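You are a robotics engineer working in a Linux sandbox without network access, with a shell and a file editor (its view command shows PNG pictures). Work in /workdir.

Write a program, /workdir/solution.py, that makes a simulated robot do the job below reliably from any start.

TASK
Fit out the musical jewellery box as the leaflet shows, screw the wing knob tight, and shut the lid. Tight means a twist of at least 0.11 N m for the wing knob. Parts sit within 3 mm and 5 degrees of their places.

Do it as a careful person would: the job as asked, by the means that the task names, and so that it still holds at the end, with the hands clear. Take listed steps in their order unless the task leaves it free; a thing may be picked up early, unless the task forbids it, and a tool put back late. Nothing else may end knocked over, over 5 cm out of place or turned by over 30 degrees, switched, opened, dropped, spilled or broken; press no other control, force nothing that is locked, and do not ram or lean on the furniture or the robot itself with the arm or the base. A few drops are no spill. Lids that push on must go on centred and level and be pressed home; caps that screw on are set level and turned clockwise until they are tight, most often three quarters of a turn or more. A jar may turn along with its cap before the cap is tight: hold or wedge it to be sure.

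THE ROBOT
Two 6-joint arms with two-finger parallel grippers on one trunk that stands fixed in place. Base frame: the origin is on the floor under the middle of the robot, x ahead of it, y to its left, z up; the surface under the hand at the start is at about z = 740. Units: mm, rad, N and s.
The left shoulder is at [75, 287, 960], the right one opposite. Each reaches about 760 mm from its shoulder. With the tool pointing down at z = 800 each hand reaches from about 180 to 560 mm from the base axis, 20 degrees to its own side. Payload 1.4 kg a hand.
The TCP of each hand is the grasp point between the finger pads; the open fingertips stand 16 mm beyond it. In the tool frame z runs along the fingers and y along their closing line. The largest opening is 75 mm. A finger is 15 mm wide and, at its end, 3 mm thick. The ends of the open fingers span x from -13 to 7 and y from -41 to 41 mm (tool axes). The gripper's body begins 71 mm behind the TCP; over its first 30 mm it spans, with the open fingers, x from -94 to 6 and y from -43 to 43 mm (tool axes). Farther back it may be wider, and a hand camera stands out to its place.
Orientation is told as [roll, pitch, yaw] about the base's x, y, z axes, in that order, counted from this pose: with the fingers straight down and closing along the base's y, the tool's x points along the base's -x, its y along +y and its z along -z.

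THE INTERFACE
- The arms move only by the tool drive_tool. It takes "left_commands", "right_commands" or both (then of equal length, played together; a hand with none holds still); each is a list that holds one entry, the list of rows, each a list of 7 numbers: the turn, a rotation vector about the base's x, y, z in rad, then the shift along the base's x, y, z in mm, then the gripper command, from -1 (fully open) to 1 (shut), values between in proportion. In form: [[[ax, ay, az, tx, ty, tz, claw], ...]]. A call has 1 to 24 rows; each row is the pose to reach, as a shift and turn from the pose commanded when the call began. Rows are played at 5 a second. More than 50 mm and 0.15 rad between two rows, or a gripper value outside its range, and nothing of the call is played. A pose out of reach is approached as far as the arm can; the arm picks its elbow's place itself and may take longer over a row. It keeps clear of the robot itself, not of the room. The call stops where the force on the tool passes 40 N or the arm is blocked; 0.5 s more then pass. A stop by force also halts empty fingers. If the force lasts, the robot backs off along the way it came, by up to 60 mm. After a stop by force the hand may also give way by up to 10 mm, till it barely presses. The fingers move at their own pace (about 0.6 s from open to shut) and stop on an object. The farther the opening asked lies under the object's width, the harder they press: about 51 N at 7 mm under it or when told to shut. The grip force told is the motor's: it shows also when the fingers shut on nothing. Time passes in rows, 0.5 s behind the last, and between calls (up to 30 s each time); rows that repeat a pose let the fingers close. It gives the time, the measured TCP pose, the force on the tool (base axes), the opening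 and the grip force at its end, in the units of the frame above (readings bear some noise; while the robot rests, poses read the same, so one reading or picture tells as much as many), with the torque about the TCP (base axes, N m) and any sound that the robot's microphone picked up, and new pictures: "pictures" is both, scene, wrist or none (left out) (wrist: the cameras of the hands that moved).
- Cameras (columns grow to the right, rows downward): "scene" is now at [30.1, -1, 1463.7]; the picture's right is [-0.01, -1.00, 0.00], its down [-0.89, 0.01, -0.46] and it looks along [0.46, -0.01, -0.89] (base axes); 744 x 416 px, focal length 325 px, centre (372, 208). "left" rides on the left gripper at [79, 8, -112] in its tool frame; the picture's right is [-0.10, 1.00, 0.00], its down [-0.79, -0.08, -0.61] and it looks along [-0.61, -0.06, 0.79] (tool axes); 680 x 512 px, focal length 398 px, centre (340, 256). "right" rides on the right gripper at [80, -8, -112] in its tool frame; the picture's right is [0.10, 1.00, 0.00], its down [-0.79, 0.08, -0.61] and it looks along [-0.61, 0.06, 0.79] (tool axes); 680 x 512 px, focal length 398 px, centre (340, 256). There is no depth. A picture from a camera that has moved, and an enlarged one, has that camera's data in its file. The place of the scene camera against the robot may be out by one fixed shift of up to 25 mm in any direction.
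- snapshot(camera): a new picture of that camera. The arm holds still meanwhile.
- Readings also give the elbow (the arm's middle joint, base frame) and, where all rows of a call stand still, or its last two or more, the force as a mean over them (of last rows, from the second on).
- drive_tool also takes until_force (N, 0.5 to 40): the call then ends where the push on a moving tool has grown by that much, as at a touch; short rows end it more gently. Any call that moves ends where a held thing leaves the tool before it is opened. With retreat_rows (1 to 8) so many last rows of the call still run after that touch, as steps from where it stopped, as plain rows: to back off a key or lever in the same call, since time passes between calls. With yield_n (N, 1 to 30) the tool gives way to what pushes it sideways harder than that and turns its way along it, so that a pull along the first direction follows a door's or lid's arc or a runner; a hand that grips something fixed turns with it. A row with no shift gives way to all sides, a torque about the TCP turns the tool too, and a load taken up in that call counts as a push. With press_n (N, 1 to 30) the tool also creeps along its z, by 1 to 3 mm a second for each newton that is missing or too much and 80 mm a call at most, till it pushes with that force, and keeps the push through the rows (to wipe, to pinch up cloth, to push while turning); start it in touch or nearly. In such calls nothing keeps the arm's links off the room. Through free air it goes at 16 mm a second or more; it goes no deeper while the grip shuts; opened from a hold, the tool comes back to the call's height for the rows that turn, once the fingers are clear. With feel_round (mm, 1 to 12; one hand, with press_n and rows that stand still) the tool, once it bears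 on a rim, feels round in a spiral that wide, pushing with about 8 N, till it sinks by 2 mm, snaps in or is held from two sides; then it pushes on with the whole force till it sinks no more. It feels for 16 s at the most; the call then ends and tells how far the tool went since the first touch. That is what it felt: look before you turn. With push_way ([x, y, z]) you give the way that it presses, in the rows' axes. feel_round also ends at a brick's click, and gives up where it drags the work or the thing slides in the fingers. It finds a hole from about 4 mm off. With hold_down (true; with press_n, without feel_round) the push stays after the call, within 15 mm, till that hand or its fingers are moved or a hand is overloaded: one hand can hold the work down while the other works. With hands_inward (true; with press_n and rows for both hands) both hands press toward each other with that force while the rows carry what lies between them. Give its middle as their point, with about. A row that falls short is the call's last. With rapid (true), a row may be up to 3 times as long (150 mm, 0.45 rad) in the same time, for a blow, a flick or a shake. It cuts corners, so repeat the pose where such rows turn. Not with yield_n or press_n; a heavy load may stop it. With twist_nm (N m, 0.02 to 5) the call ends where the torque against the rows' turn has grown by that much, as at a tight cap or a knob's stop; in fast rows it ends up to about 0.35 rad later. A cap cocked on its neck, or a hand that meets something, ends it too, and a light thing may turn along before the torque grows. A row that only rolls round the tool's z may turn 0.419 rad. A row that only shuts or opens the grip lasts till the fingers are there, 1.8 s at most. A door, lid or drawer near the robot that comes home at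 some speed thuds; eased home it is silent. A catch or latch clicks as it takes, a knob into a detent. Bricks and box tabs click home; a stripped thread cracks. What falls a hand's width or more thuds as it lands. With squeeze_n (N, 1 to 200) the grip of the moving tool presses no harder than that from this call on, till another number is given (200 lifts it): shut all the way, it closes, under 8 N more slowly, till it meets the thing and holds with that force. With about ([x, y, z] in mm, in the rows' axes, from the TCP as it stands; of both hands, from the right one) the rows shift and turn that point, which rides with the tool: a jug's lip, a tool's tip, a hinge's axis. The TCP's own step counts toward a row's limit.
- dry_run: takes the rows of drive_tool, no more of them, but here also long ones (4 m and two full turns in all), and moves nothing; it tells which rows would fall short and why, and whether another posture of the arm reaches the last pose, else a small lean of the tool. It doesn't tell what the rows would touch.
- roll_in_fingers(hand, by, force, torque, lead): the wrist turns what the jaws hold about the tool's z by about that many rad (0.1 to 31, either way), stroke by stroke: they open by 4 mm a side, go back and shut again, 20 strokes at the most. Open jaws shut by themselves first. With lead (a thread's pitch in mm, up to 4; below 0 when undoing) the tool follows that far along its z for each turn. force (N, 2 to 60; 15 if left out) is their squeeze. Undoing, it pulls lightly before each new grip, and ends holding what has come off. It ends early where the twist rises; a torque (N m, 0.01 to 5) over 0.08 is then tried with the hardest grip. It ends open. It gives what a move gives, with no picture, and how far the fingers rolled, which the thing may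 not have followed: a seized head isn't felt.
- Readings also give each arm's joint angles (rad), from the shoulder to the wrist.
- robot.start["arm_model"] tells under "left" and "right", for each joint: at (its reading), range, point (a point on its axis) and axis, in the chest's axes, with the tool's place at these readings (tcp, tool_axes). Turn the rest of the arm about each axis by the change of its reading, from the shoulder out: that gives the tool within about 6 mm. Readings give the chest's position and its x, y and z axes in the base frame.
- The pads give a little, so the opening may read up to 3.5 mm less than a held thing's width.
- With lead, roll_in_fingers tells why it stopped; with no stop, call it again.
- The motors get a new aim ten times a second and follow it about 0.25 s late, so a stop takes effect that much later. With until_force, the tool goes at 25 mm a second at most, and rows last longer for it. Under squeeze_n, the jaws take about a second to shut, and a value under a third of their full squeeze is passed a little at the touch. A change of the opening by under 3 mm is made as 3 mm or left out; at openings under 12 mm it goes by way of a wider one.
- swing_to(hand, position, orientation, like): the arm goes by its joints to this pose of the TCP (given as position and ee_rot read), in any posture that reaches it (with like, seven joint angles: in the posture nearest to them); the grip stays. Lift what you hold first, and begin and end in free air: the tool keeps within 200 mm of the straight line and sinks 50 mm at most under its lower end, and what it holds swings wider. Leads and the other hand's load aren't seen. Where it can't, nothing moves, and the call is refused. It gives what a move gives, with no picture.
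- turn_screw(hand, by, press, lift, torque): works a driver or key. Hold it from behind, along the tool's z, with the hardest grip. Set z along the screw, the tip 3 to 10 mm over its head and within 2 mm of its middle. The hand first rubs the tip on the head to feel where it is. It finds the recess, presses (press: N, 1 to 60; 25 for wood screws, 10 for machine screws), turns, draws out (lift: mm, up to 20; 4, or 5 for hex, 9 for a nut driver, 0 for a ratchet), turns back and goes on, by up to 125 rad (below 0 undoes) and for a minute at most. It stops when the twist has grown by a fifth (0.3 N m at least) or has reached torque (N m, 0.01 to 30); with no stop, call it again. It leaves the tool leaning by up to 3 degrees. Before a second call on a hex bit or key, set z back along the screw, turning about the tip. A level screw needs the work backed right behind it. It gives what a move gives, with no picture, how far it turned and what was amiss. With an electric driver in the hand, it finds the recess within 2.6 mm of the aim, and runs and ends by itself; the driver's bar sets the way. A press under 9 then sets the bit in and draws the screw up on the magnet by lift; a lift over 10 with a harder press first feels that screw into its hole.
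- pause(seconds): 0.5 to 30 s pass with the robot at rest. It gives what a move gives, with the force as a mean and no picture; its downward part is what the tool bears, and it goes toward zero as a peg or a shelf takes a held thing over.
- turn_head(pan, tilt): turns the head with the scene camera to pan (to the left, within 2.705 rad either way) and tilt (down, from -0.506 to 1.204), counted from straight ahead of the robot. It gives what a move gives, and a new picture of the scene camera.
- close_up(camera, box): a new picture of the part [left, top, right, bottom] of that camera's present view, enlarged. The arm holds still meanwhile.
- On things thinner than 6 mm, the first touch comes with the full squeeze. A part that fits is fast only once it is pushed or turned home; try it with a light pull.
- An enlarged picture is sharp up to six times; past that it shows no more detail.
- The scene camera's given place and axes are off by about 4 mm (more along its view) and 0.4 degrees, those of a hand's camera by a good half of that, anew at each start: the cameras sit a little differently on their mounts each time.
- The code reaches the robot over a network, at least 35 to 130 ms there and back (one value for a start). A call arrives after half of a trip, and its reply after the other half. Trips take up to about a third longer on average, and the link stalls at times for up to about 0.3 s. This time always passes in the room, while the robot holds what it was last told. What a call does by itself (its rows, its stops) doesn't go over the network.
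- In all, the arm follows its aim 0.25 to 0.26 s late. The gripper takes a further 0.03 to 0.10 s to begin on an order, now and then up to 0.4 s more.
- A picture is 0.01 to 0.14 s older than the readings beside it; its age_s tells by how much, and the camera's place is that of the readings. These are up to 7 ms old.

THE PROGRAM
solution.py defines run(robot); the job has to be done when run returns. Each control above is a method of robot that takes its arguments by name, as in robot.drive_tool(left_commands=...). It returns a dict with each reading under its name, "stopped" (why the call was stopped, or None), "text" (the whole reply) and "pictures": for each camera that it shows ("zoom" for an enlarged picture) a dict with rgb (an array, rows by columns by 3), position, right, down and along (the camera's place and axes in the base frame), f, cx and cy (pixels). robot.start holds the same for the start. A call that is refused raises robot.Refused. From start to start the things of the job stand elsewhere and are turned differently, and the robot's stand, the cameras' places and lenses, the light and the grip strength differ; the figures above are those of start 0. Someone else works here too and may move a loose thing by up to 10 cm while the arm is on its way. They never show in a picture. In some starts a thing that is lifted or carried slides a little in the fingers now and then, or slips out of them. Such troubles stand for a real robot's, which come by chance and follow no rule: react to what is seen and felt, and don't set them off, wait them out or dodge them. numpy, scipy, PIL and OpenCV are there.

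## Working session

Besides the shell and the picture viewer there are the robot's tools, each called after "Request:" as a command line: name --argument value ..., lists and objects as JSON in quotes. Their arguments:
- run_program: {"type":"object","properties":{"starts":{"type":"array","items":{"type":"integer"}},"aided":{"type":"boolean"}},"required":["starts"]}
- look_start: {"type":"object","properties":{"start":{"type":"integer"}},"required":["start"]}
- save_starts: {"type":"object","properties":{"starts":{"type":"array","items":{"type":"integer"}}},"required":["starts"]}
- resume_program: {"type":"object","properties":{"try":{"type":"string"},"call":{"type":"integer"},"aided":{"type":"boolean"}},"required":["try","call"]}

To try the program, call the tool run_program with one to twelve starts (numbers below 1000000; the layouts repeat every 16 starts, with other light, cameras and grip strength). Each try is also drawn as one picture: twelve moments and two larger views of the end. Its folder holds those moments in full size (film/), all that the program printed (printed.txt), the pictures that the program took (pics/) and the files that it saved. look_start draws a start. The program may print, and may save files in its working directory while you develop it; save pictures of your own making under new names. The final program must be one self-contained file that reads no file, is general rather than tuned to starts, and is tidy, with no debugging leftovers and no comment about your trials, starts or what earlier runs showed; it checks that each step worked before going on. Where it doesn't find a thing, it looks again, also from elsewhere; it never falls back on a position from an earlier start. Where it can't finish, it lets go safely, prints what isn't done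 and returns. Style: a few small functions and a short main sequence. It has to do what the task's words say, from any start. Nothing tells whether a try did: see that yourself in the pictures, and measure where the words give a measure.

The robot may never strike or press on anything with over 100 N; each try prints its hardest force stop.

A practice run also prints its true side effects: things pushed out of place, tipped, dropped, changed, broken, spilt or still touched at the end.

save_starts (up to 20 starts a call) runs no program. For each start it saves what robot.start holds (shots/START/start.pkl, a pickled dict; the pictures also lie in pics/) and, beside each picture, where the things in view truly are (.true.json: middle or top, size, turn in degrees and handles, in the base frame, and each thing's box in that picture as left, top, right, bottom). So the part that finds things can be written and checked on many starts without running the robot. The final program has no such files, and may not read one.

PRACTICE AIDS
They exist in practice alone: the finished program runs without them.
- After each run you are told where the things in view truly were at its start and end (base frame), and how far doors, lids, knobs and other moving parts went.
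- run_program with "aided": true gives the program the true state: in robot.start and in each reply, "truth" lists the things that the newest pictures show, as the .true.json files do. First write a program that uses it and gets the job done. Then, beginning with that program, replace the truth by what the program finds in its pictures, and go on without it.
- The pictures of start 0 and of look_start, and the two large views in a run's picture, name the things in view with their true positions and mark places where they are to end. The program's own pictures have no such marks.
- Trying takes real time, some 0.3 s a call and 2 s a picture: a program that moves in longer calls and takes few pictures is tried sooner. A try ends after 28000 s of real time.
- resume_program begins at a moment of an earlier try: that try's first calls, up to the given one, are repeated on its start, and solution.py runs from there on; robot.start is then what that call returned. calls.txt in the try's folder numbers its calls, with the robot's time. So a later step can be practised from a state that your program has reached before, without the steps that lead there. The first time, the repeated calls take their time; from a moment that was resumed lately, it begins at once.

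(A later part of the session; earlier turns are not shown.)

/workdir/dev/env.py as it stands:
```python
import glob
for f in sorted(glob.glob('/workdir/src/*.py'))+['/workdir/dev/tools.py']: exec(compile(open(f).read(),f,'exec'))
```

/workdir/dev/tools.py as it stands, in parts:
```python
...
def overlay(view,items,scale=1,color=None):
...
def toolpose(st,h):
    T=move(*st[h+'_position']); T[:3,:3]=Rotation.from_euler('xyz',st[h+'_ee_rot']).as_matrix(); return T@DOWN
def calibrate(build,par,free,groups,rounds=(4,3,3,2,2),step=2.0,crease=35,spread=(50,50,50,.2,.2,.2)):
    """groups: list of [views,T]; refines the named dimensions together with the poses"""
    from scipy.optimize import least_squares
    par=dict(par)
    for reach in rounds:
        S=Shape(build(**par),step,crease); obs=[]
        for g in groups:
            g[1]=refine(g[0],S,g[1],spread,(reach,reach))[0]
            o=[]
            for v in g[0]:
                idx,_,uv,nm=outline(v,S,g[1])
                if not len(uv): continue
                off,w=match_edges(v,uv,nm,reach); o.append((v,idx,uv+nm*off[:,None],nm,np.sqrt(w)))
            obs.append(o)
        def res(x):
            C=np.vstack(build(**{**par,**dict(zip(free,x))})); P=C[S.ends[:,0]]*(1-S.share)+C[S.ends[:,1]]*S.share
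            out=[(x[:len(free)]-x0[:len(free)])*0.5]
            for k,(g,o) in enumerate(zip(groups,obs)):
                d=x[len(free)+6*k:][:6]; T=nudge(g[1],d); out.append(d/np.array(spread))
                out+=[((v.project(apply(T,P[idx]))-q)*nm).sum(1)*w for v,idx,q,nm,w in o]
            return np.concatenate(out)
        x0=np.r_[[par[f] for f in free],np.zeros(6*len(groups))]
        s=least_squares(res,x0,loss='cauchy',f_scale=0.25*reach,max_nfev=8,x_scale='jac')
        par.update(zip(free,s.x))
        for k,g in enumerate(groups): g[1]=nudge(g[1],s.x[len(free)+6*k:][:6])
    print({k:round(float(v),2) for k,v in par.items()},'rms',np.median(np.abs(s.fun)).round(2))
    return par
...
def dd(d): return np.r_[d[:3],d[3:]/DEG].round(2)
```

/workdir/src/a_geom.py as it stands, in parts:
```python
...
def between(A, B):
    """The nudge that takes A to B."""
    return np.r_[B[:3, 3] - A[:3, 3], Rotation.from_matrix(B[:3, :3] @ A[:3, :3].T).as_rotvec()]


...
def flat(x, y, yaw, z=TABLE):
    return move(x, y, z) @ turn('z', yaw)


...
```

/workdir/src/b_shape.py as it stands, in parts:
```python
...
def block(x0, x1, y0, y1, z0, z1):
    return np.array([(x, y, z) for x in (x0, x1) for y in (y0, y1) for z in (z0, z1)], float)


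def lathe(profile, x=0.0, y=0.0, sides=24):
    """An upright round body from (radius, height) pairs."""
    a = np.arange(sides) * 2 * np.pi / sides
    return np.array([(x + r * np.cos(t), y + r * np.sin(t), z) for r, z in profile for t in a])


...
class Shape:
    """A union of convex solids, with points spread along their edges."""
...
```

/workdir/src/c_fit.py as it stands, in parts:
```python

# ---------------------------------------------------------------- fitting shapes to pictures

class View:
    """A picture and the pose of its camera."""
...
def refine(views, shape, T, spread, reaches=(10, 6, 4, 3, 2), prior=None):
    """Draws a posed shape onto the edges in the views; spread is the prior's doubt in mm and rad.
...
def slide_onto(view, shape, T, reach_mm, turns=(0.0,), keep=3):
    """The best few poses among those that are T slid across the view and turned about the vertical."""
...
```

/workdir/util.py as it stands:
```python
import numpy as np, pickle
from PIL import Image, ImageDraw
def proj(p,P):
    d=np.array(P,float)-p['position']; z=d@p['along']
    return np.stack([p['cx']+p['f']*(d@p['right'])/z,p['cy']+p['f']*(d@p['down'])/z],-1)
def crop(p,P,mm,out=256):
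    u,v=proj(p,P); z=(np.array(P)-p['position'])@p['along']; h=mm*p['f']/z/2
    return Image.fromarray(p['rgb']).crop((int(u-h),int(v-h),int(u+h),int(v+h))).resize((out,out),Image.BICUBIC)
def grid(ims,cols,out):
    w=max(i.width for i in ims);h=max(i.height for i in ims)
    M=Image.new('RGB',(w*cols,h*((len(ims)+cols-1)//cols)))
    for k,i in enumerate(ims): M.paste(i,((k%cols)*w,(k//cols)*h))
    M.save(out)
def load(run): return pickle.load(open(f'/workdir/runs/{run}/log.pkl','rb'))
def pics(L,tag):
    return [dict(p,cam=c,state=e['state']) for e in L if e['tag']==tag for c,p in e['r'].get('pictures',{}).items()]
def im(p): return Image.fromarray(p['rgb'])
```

View /tmp/a.png

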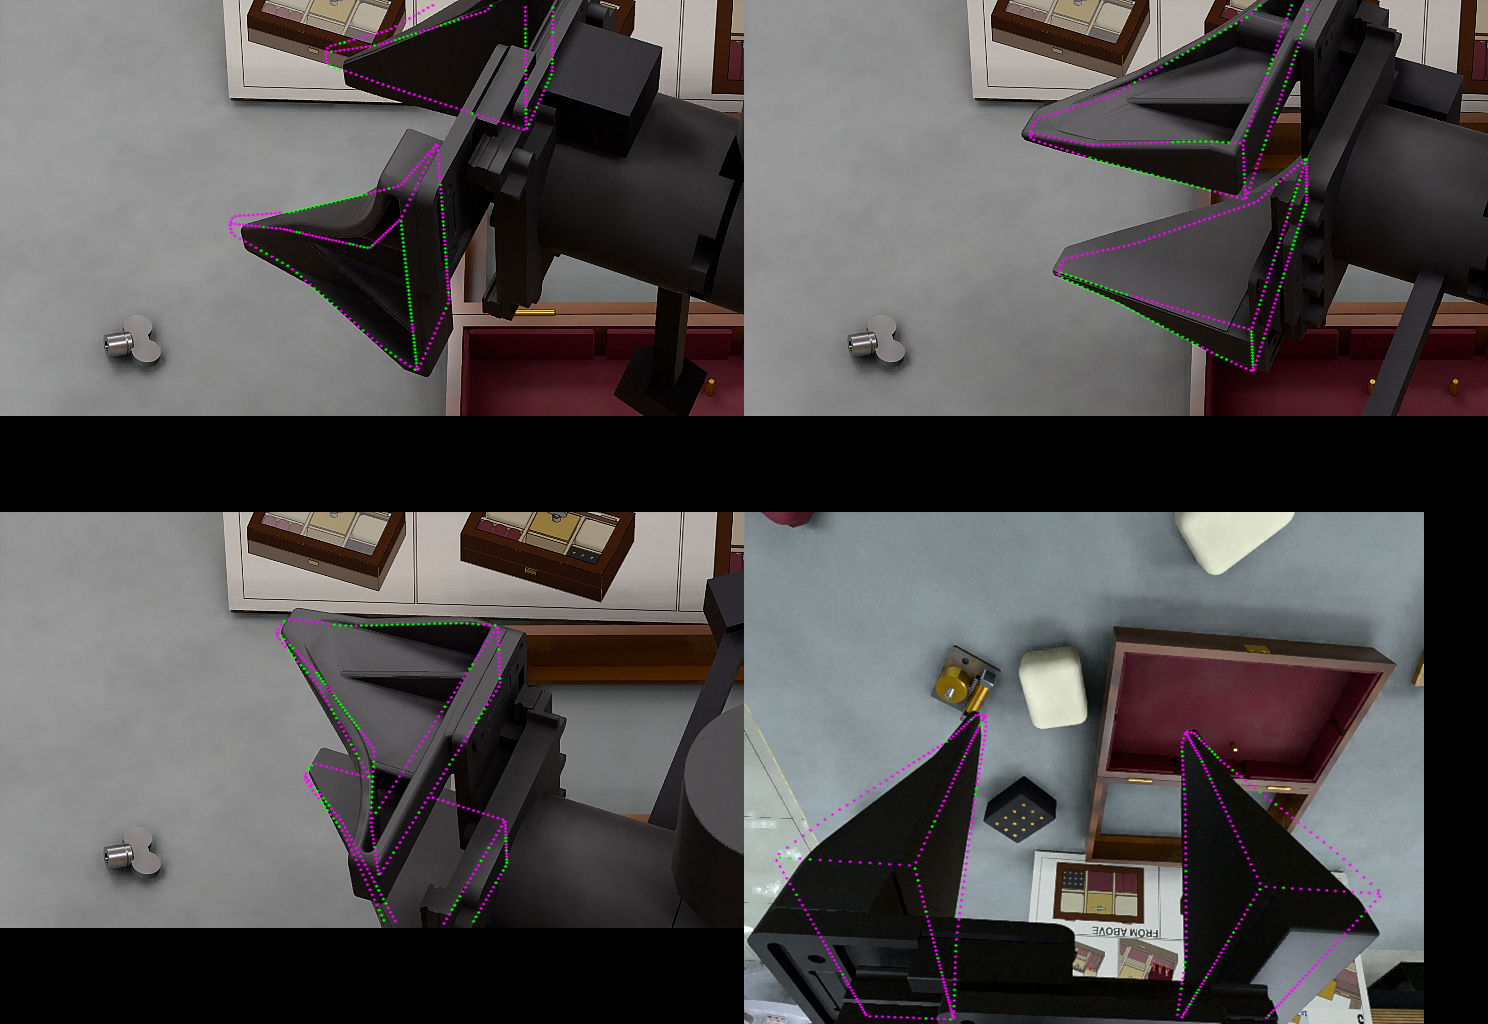

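```bash
cd /workdir; cat > dev/c_grip.py <<'E'
exec(open('/workdir/dev/env.py').read())
def fingers(gap=75,**p):
    out=[]
    sec=[(p['z%d'%k],p['a%d'%k],p['b%d'%k],p['t%d'%k],p['u%d'%k]) for k in range(5)]
    for s in (1,-1):
        for A,B in zip(sec,sec[1:]):
            out.append(np.array([(x,s*(gap/2+y),z) for z,a,b,t,u in (A,B) for x,y in ((a,0),(b,0),(b,t),(a,u))]))
    return out
par={}
for k,r in enumerate([(16,-4,3,2.5,2.5),(-3,-15,6,6.5,5),(-40,-37,11,24,14),(-52,-52,12,28,18),(-57,-75,12,29,19)]):
    par.update({n+str(k):v for n,v in zip('zabtu',r)})
body=Shape([block(-100,20,-90,90,-200,-57)])
def masked(p):
    g=cv2.GaussianBlur(p['rgb'].astype(np.float32),(0,0),0.6).max(-1)
    lo=np.percentile(g,75)
    m=np.clip((g/lo-0.55)*5+.5,0,1) if p['rgb'].shape[0]==512 else np.clip((g/lo-0.75)*8+.5,0,1)
    return dict(p,rgb=np.repeat((40+m*150).astype(np.uint8)[...,None],3,-1))
G=[]
for run in ('008_start16','008_start0'):
    L=load(run)
    for k in range(5):
        P=pics(L,'grip%d'%k)
        if not P: continue
        p=P[1]; v=View(p); T=toolpose(p['state'],'right'); S=Shape(fingers(**par),crease=170)
        c=slide_onto(v,S,T,35,turns=np.arange(-6,7,2)*DEG)
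        T2,sup,_=max((refine([v],S,M,(20,20,20,.05,.05,.05)) for M in c),key=lambda r:r[1]); print(sup,dd(between(T,T2)))
        v.blockers=[(body,T2,0)]; G.append([[v],T2])
nh=len(G)
for s in range(8):
    st=pickle.load(open(f'shots/{s}/start.pkl','rb'))
    for h in ('left','right'):
        v=View(masked(st['pictures'][h])); T=toolpose(st,h); v.blockers=[(body,T,0)]
        G.append([[v],T])
free=[k for k in par if k not in('z0','z4','t4','b4')]
par=calibrate(fingers,par,free,G,rounds=(12,8,6,4,3,2),crease=170,spread=(5,5,5,.004,.004,.004))
pickle.dump(par,open('/tmp/fpar.pkl','wb'))
S=Shape(fingers(**par),crease=170)
d=[]
for k,s in enumerate(range(8)):
    st=pickle.load(open(f'shots/{s}/start.pkl','rb'))
    for j,h in enumerate(('left','right')): d.append(dd(between(np.eye(4),inv(toolpose(st,h))@G[nh+2*k+j][1])))
print(np.mean(d,0),np.std(d,0))
grid([overlay(g[0][0],[(S,g[1])]) for g in (G[0],G[1],G[2],G[3],G[nh],G[nh+3])],2,'/tmp/a.png')
E
time python3 dev/c_grip.py
```

```text
0.3500252705924316 [  1.42 -10.81  -1.7   -0.91   1.16   5.39]
0.36014772791220945 [ -5.24 -11.53   7.54  -0.6   -1.52   7.22]
0.31956789849559974 [  0.7  -11.07  -5.55  -0.14  -0.19  -7.39]
0.3361738696991381 [  1.19 -17.15   4.54  -0.06  -0.46  -1.65]
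0.34716162107902054 [ 5.94 -9.26 -6.27 -1.94  2.28 -6.23]
0.33935453416109346 [-1.97 13.79 -5.64 -1.43  1.06  3.96]
0.2993749799307941 [-8.3  14.34  3.69 -0.06 -1.59  6.2 ]
0.27263863760134877 [-12.39  11.85   1.64   0.65  -0.95   0.53]
0.34601964250894685 [-7.38 10.16  3.65  1.42  0.96  0.51]
0.3350592373421709 [  6.37  19.41 -15.52  -0.99   2.11  -5.74]
{'z0': 16.0, 'a0': -3.13, 'b0': 8.13, 't0': 2.62, 'u0': 2.15, 'z1': -9.47, 'a1': -20.45, 'b1': 10.06, 't1': 7.5, 'u1': 6.97, 'z2': -38.35, 'a2': -40.25, 'b2': 11.83, 't2': 20.83, 'u2': 15.34, 'z3': -47.64, 'a3': -47.18, 'b3': 12.26, 't3': 25.44, 'u3': 21.42, 'z4': -57.0, 'a4': -75.0, 'b4': 12.0, 't4': 29.0, 'u4': 19.0} rms 0.15
[-2.51 -0.19 -0.82 -0.26  5.32 -0.24] [2.03 1.91 2.18 0.52 1.09 0.28]
real	0m18.594s
user	0m23.851s
sys	0m0.377s
```

View /tmp/a.png

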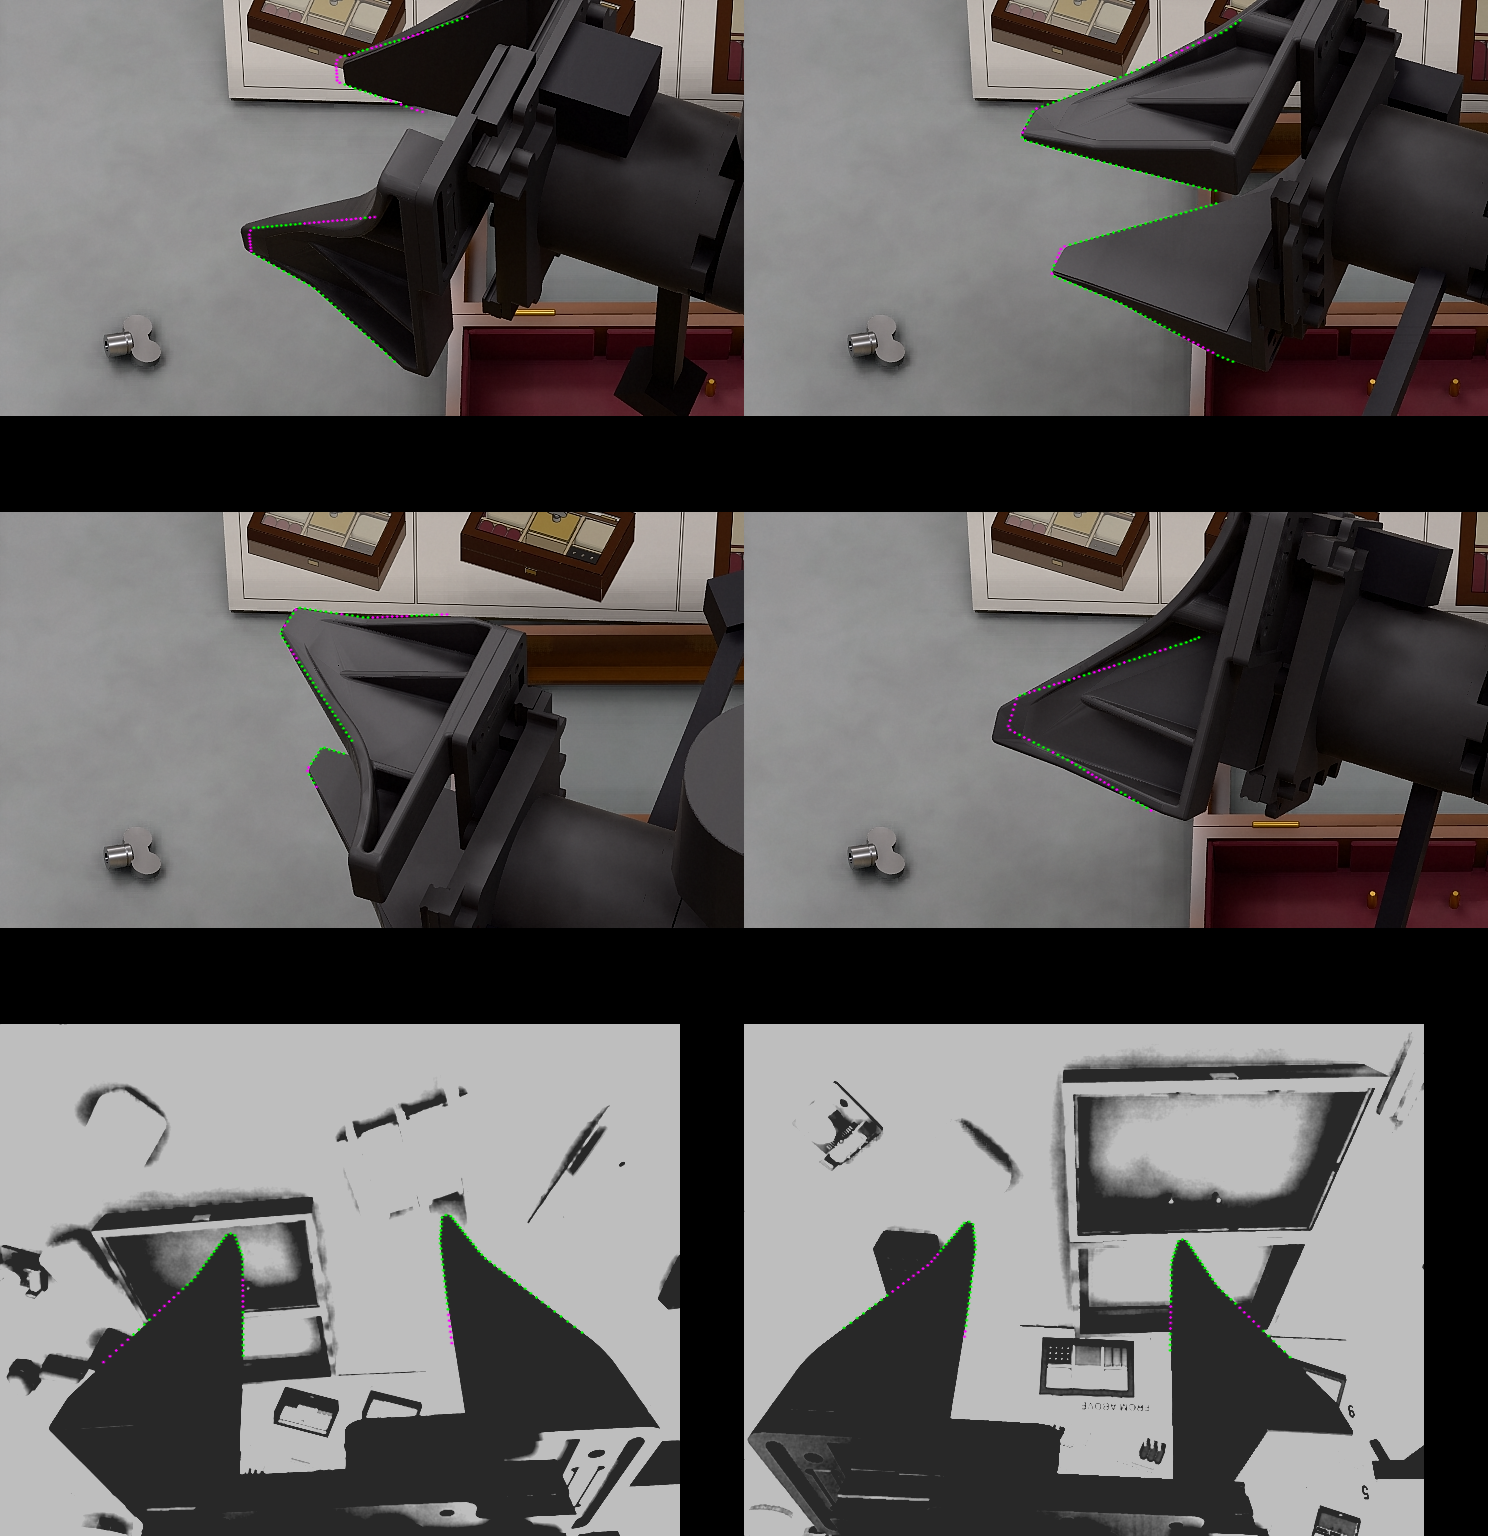

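```bash
cd /workdir; python3 - <<'E'
s=open('dev/tools.py').read()
s=s.replace("g[1]=refine(g[0],S,g[1],spread,(reach,reach))[0]","if len(g)==2: g+=[g[1].copy(),spread]\n            g[1]=refine(g[0],S,g[1],g[3],(reach,reach),prior=g[2])[0]")
s=s.replace("out.append(d/np.array(spread))","out.append(np.repeat(between(g[2],T)/np.array(g[3])/10,100))")
open('dev/tools.py','w').write(s)
s=open('dev/c_grip.py').read()
s=s.replace("[(16,-4,3,2.5,2.5),(-3,-15,6,6.5,5),(-40,-37,11,24,14),(-52,-52,12,28,18),(-57,-75,12,29,19)]","[(16,-5,5,2.5,2.3),(-9,-20,8,7.5,7),(-38,-37,13,22,15),(-47,-46,14,27,20),(-57,-75,15,29,19)]")
s=s.replace("v.blockers=[(body,T2,0)]; G.append([[v],T2])","v.blockers=[(body,T2,0)]\n        if k in(1,2): G.append([[v],T2,T2,(30,30,30,.1,.1,.1)])")
s=s.replace("spread=(5,5,5,.004,.004,.004)","spread=(2,2,2,.002,.002,.002)").replace("range(8)","range(12)")
s=s.replace("print(np.mean(d,0)","print([dd(between(g[2],g[1])) for g in G[:nh]]);print(np.mean(d,0)")
s=s.replace("(G[0],G[1],G[2],G[3],G[nh],G[nh+3])],2,","(G[0],G[1],G[nh],G[nh+3])],2,")
s=s.replace("block(-100,20,-90,90,-200,-57)","block(-100,20,-90,90,-200,-60)").replace("v.blockers=[(body,T,0)]","pass")
open('dev/c_grip.py','w').write(s)
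E
python3 dev/c_grip.py | tail -3
```

```text
{'z0': 16.0, 'a0': -5.55, 'b0': 7.38, 't0': 2.45, 'u0': -0.13, 'z1': -15.59, 'a1': -27.55, 'b1': 10.47, 't1': 5.6, 'u1': 6.16, 'z2': -41.39, 'a2': -44.19, 'b2': 12.02, 't2': 14.7, 'u2': 17.6, 'z3': -43.47, 'a3': -45.52, 'b3': 12.35, 't3': 21.14, 'u3': 19.94, 'z4': -57.0, 'a4': -60.62, 'b4': 15.0, 't4': 29.0, 'u4': 19.71} rms 0.04
[array([ 2.2 ,  1.58, -4.37, -0.53,  1.11, -0.87]), array([  9.05,   0.92, -11.47,  -0.1 ,   2.74,   2.11]), array([ 2.75,  0.64, -4.81,  0.18,  1.19, -1.69]), array([ 13.37,  -1.2 , -14.56,  -5.9 ,   1.83,  -1.2 ])]
[-0.91  0.06 -0.98  0.    0.   -0.01] [2.17 1.67 1.9  0.1  0.04 0.05]
```

View /tmp/a.png

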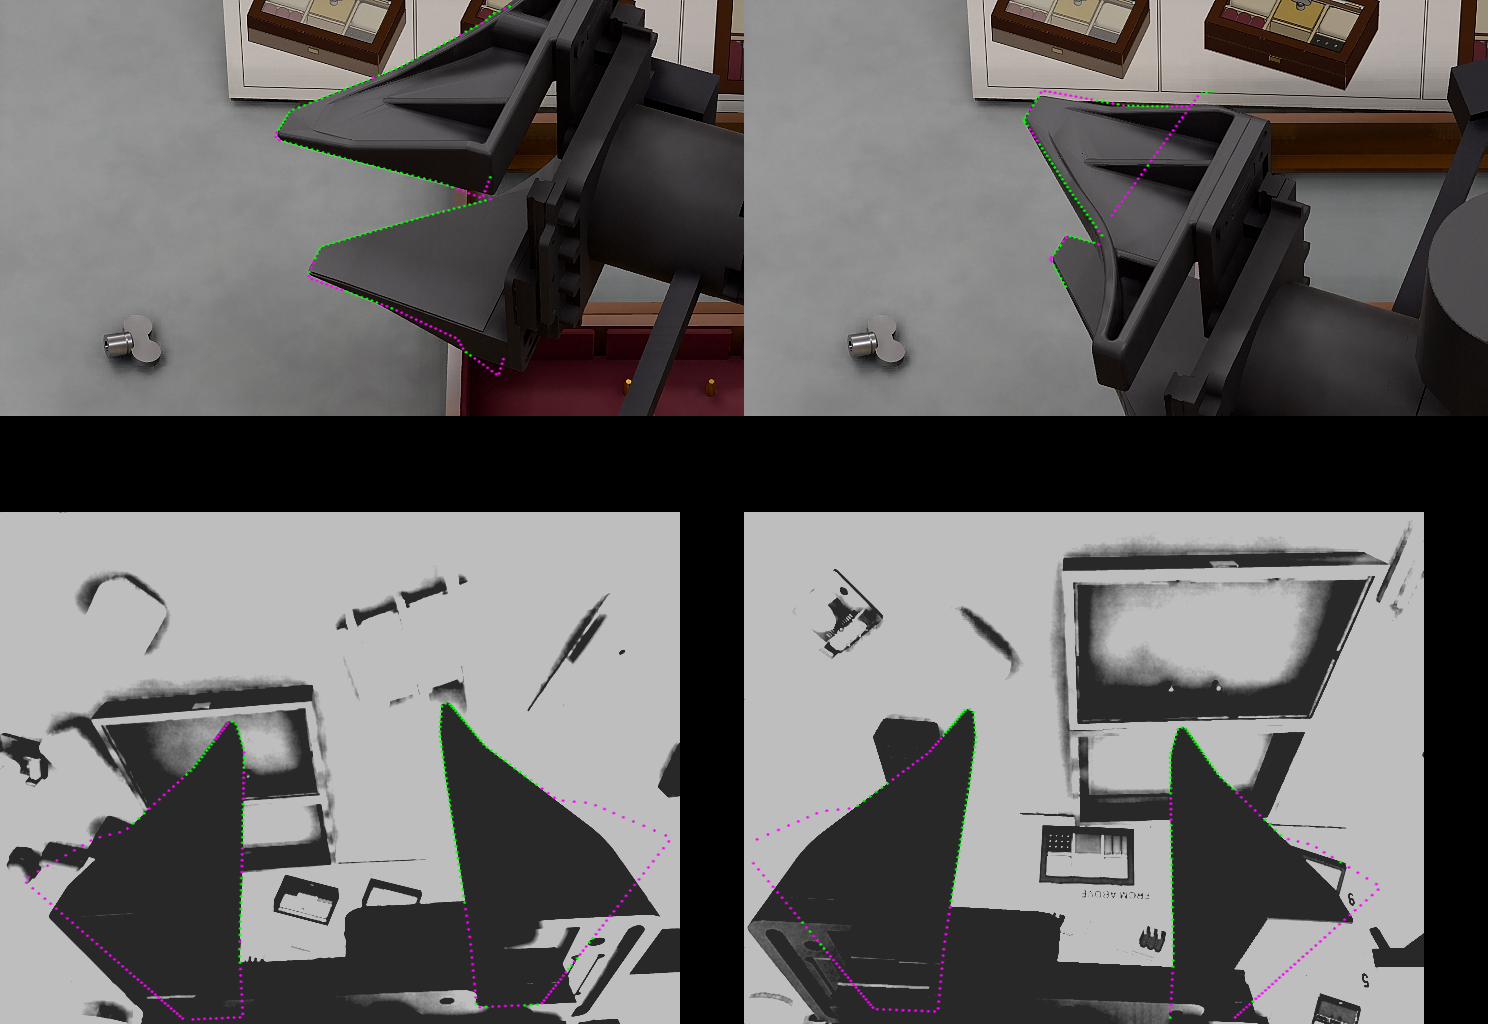

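```bash
cd /workdir; python3 - <<'E'
s=open('dev/c_grip.py').read()
s=s.replace("[(16,-5,5,2.5,2.3),(-9,-20,8,7.5,7),(-38,-37,13,22,15),(-47,-46,14,27,20),(-57,-75,15,29,19)]","[(16,-5,6.5,2.5,2.),(-8,-21,6.5,8,6),(-50,-49,6.5,27,17),(-60,-62,6.5,28,18),(-70,-85,6.5,28,18)]")
s=s.replace("if k not in('z0','z4','t4','b4')","if k not in('z0','z4','t4','b4','b1','b2','b3','u0','u1','u2','u3','u4')").replace("-200,-60","-200,-72")
open('dev/c_grip.py','w').write(s)
E
python3 dev/c_grip.py | tail -3
```

```text
{'z0': 16.0, 'a0': -7.82, 'b0': 4.24, 't0': 2.68, 'u0': 2.0, 'z1': -13.85, 'a1': -29.61, 'b1': 6.5, 't1': 6.1, 'u1': 6.0, 'z2': -51.04, 'a2': -53.31, 'b2': 6.5, 't2': 21.51, 'u2': 17.0, 'z3': -68.27, 'a3': -65.75, 'b3': 6.5, 't3': 21.56, 'u3': 18.0, 'z4': -70.0, 'a4': -48.14, 'b4': 6.5, 't4': 28.0, 'u4': 18.0} rms 0.05
[array([ 15.51,   4.74, -21.44,  -1.1 ,   3.46,  -1.47]), array([ 11.97,  -0.73, -16.9 ,  -2.06,   6.13,  -0.88]), array([ 0.27,  0.47, -1.73, -1.19,  2.31, -1.73]), array([ 26.46,   6.01, -30.36,  -1.22,   3.42,  -0.41])]
[ 1.97  0.07 -0.67  0.01 -0.   -0.01] [2.15 1.65 1.8  0.1  0.06 0.05]
```

View /tmp/a.png

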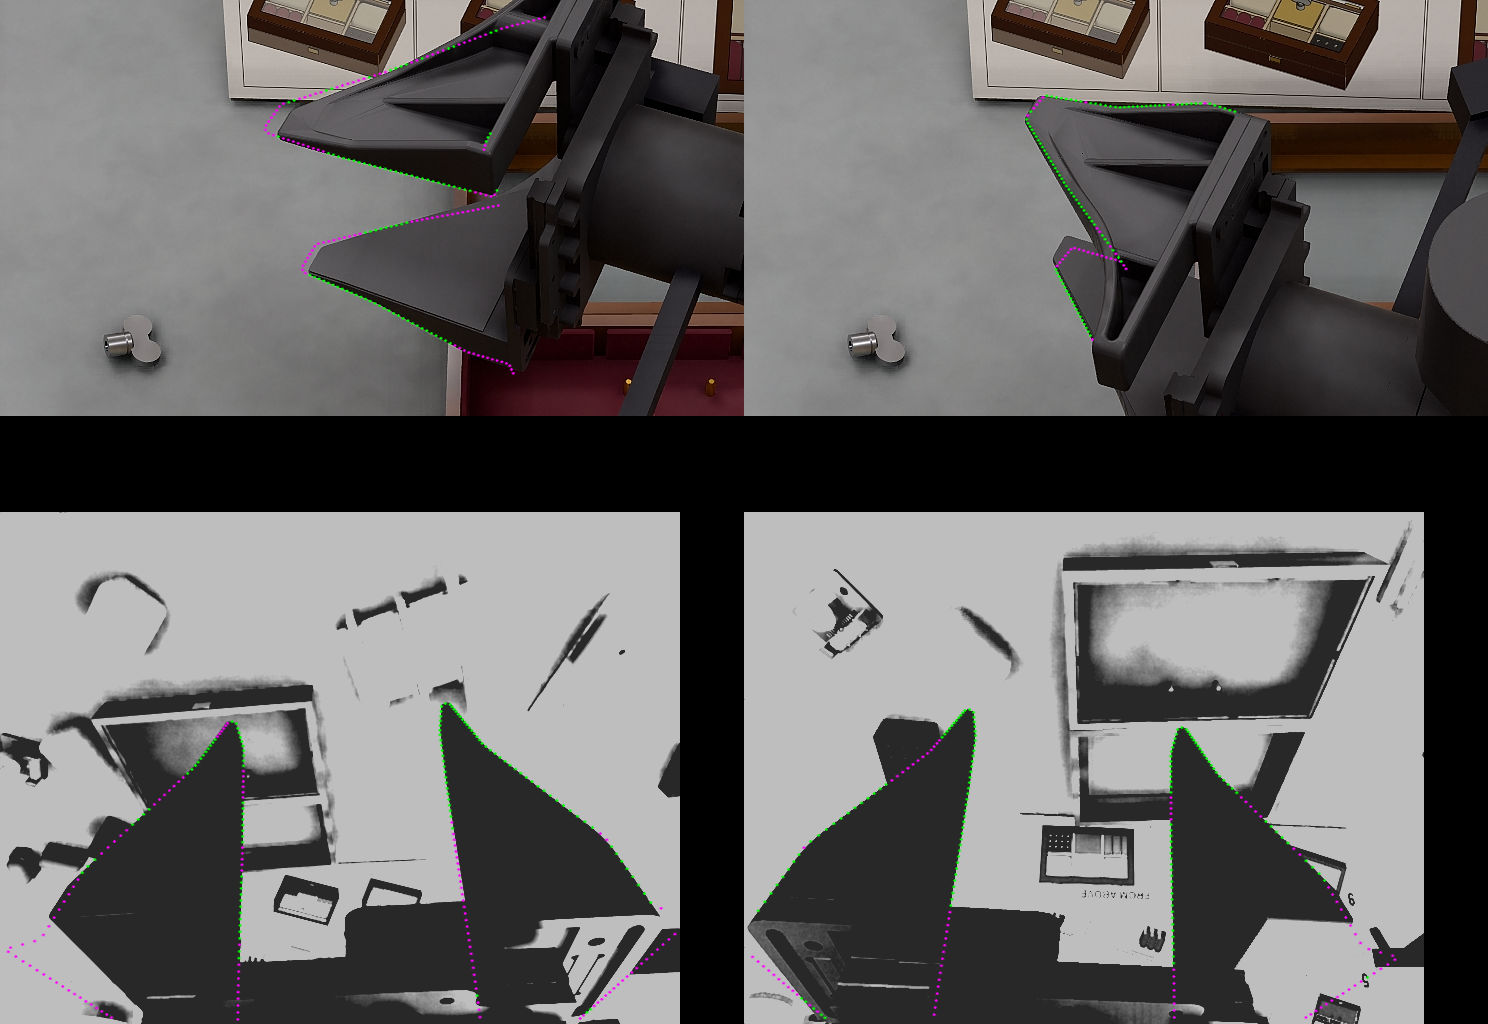

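```bash
cd /workdir; cat > src/d_models.py <<'E'


# ---------------------------------------------------------------- the gripper and the kit

FINGER = ((15.7, -5.9, 6.2, 2.68), (-14.1, -27.6, 8.5, 6.1), (-51.3, -51.3, 8.5, 21.5), (-69, -64, 8.5, 21.6))


def fingers(gap, sections=FINGER):
    """Both fingers in the tool frame, from their sections: z, least x, greatest x and thickness."""
    rings = [[(x, gap / 2 + y, z) for x, y in ((a, 0), (b, 0), (b, thick), (a, 0.8 * thick))]
             for z, a, b, thick in sections]
    return [np.array(p + q) * (1, side, 1) for side in (1, -1) for p, q in zip(rings, rings[1:])]


def gripper(gap):
    return Shape(fingers(gap) + [block(-94, 9, -gap / 2 - 24, gap / 2 + 24, -80, -68),
                                 block(-94, 6, -50, 50, -105, -78)], step=8)
E
cat > dev/c_box.py <<'E'
exec(open('/workdir/dev/env.py').read())
def box(wall=7,lin=3,top=31,fl=5,slot=3.2,sx=35,px=21,py=36,ph=17,pr=2.4,tipr=1.3,lidh=26,fr=16,lw=7,hx=67,hl=11,hr=2,lin2=3):
    X,Y=112-wall,67-wall
    S=[block(-112,112,-67,-Y,0,34),block(-112,112,Y,67,0,34),block(-112,-X,-Y,Y,0,34),block(X,112,-Y,Y,0,34),block(-X,X,-Y,Y,0,fl)]
    for s in (1,-1):
        for a,b in ((-X+lin,-sx-slot),(-sx+slot,sx-slot),(sx+slot,X-lin)): S.append(block(a,b,s*Y,s*(Y-lin),fl,top))
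        for t in (1,-1): S.append(block(s*X,s*(X-lin),t*slot,t*Y,fl,top))
        S.append(lathe([(pr,fl),(pr,ph-4),(tipr,ph)],s*px,py,12))
        S.append(lathe([(hr,s*hx-hl),(hr,s*hx+hl)],34,67,12)[:,::-1])
    a,b=112-lw,67-lw
    S+=[block(-112,112,67,134-b,34-lidh,34),block(-112,112,134+b,201,34-lidh,34),block(-112,-a,134-b,134+b,34-lidh,34),block(a,112,134-b,134+b,34-lidh,34)]
    return S
import inspect
par={k:v.default for k,v in inspect.signature(box).parameters.items()}
def handview(p):
    h=p['cam'] if p['cam']!='zoom' else p['hand']
    v=View(p); v.blockers=[(gripper(p['state'][h+'_finger_gap']),toolpose(p['state'],h),4)]; return v
if __name__=='__main__':
    S=Shape(box(),3); T0=flat(440,-55,-90*DEG); G=[]
    for run in ('008_start0','008_start16'):
        L=load(run)
        for h in ('right','left'):
            for p in pics(L,'box_'+h):
                v=handview(p); t=time.time()
                c=slide_onto(v,S,T0,25,turns=np.arange(-6,7,2)*DEG)
                T,sup,_=max((refine([v],S,M,(20,20,20,.1,.1,.1),(16,12,8,6,4,3,2)) for M in c),key=lambda r:r[1])
                G.append([[v],T,p,h,run,sup])
    print([round(g[5],2) for g in G],time.time()-t)
    pickle.dump([(g[1],g[2],g[3],g[4],g[5]) for g in G],open('/tmp/boxfits.pkl','wb'))
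    grid([overlay(g[0][0],[(S,g[1])]) for g in (G[0],G[3],G[16],G[30])],2,'/tmp/a.png')
E
time python3 dev/c_box.py
```

```text
[0.67, 0.7, 0.68, 0.66, 0.68, 0.71, 0.69, 0.63, 0.51, 0.71, 0.65, 0.47, 0.67, 0.65, 0.7, 0.67, 0.68, 0.66, 0.71, 0.66, 0.7, 0.68, 0.64, 0.69, 0.73, 0.7, 0.68, 0.67, 0.71, 0.72, 0.71, 0.67, 0.68, 0.76, 0.75, 0.66, 0.68, 0.73, 0.69, 0.65, 0.72, 0.69, 0.69, 0.64, 0.62, 0.62, 0.65, 0.62, 0.66, 0.67, 0.57, 0.6, 0.67, 0.64, 0.62, 0.64] 0.31709790229797363
real	0m20.085s
user	0m19.531s
sys	0m0.535s
```

View /tmp/a.png

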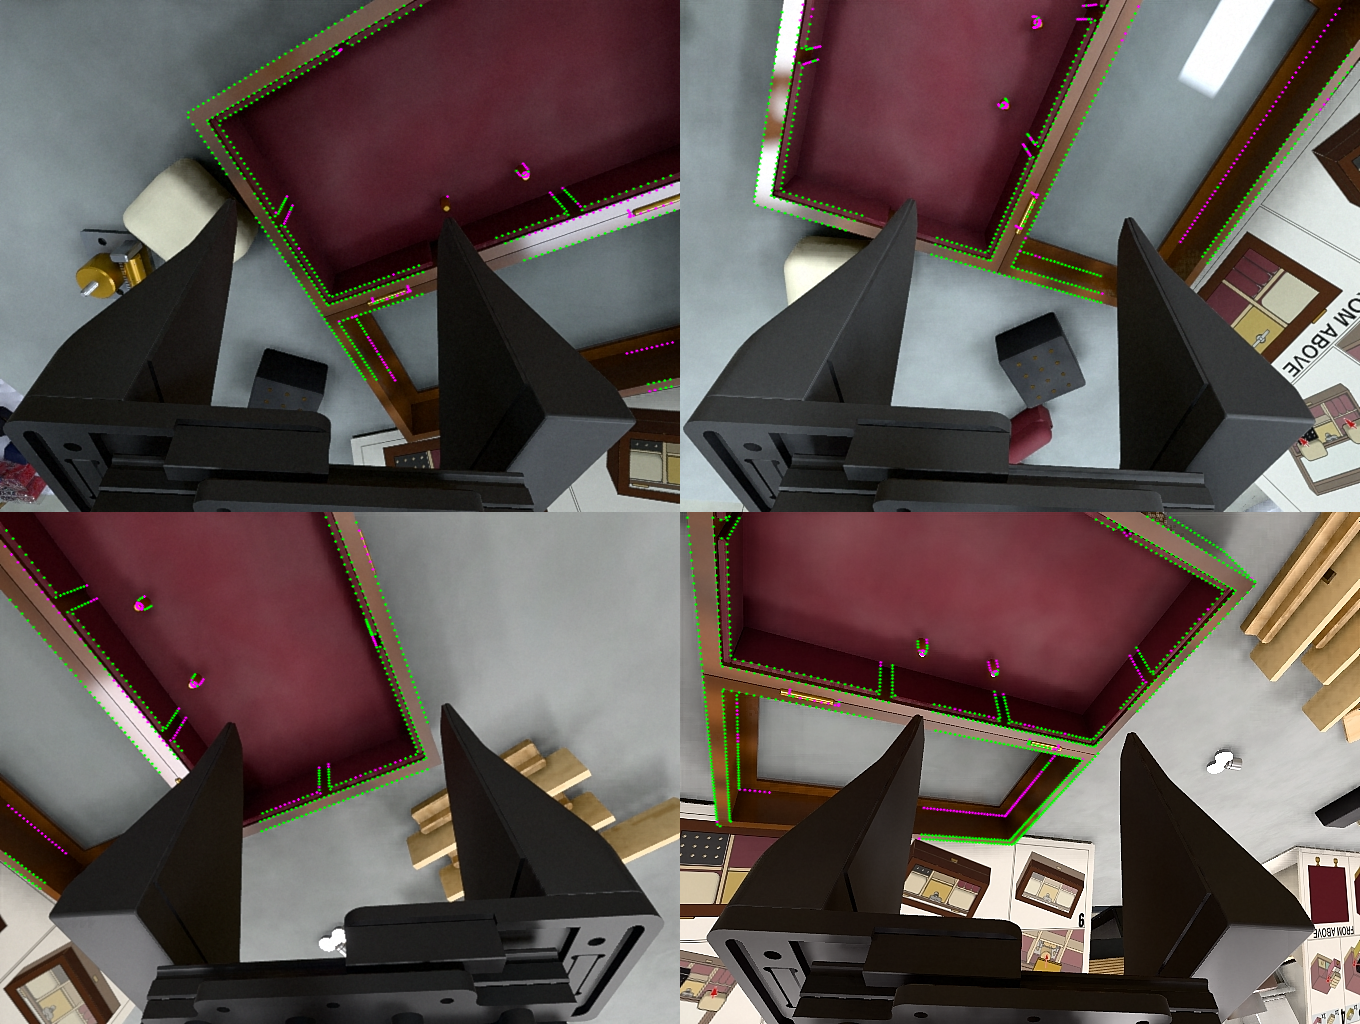

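```bash
cd /workdir; python3 - <<'E'
s=open('dev/c_box.py').read()
s=s.replace("lidh=26,fr=16,lw=7,hx=67,hl=11,hr=2,lin2=3)","lidh=33,fr=18,lw=7,hx=67,hl=11,hr=2,ft=4,hz=34,gap=0.15)")
s=s.replace("block(-112,112,67,134-b,34-lidh,34)","block(-112,112,67+gap,134-b,34-lidh,34)")
s=s.replace("34,67,12)[:,::-1])","hz,67,12)[:,::-1])")
s=s.replace("    return S\n","    c,d,z0,z1=112-fr,67-fr,34-lidh,34-lidh+ft\n    S+=[block(-a,a,134-b,134-d,z0,z1),block(-a,a,134+d,134+b,z0,z1),block(-a,-c,134-d,134+d,z0,z1),block(c,a,134-d,134+d,z0,z1)]\n    return S\n")
open('dev/c_box.py','w').write(s)
E
cat > dev/c_box2.py <<'E'
__name__='x'
exec(open('/workdir/dev/c_box.py').read())
F=pickle.load(open('/tmp/boxfits.pkl','rb'))
G=[[[handview(p)],T] for T,p,h,run,sup in F[::2] if sup>0.6]
par.update(ph=15,py=38,px=20)
par=calibrate(box,par,[k for k in par if k not in('gap',)],G,rounds=(8,5,4,3,2,2),step=3)
S=Shape(box(**par),2)
L=load('006_start0'); P=pics(L,'box_lo'); vs=[handview(dict(p,hand='right')) for p in P]
T0=flat(440,-55,-90*DEG); c=slide_onto(vs[0],S,T0,25,turns=np.arange(-6,7,2)*DEG)
T=refine(vs[:1],S,c[0],(20,20,20,.1,.1,.1),(16,12,8,6,4,3,2))[0]
for v in vs: print(dd(between(T,refine([v],S,T,(20,20,20,.1,.1,.1),(4,3,2,2))[0])))
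G=[[vs,T]]
par2=calibrate(box,par,['top','lin','slot','sx','px','py','ph','pr','tipr','fl'],G,rounds=(6,4,3,2,2),step=1.5)
grid([overlay(v,[(S,T)]) for v in vs[1:3]],2,'/tmp/a.png')
pickle.dump(par,open('/tmp/boxpar.pkl','wb'))
E
time python3 dev/c_box2.py
```

```text
{'wall': 7.1, 'lin': 2.88, 'top': 31.58, 'fl': 5.65, 'slot': 3.19, 'sx': 34.98, 'px': 21.01, 'py': 37.5, 'ph': 17.3, 'pr': 2.33, 'tipr': 1.58, 'lidh': 29.3, 'fr': 17.0, 'lw': 7.37, 'hx': 71.32, 'hl': 10.1, 'hr': 0.89, 'ft': 0.0, 'hz': 36.04, 'gap': 0.15} rms 0.04
[-0.02 -0.    0.02 -0.01 -0.   -0.01]
[-2.13 -0.12  3.56  2.67 -0.99  1.64]
[-2.22 -2.9   4.2   0.28  0.77  0.16]
[-3.28 -0.14  5.92  0.56  0.89  0.37]
{'wall': 7.1, 'lin': 2.18, 'top': 29.84, 'fl': 5.55, 'slot': 2.47, 'sx': 34.36, 'px': 20.83, 'py': 35.37, 'ph': 18.45, 'pr': 2.19, 'tipr': 2.18, 'lidh': 29.3, 'fr': 17.0, 'lw': 7.37, 'hx': 71.32, 'hl': 10.1, 'hr': 0.89, 'ft': 0.0, 'hz': 36.04, 'gap': 0.15} rms 0.18
real	0m52.449s
user	1m4.343s
sys	0m3.991s
```

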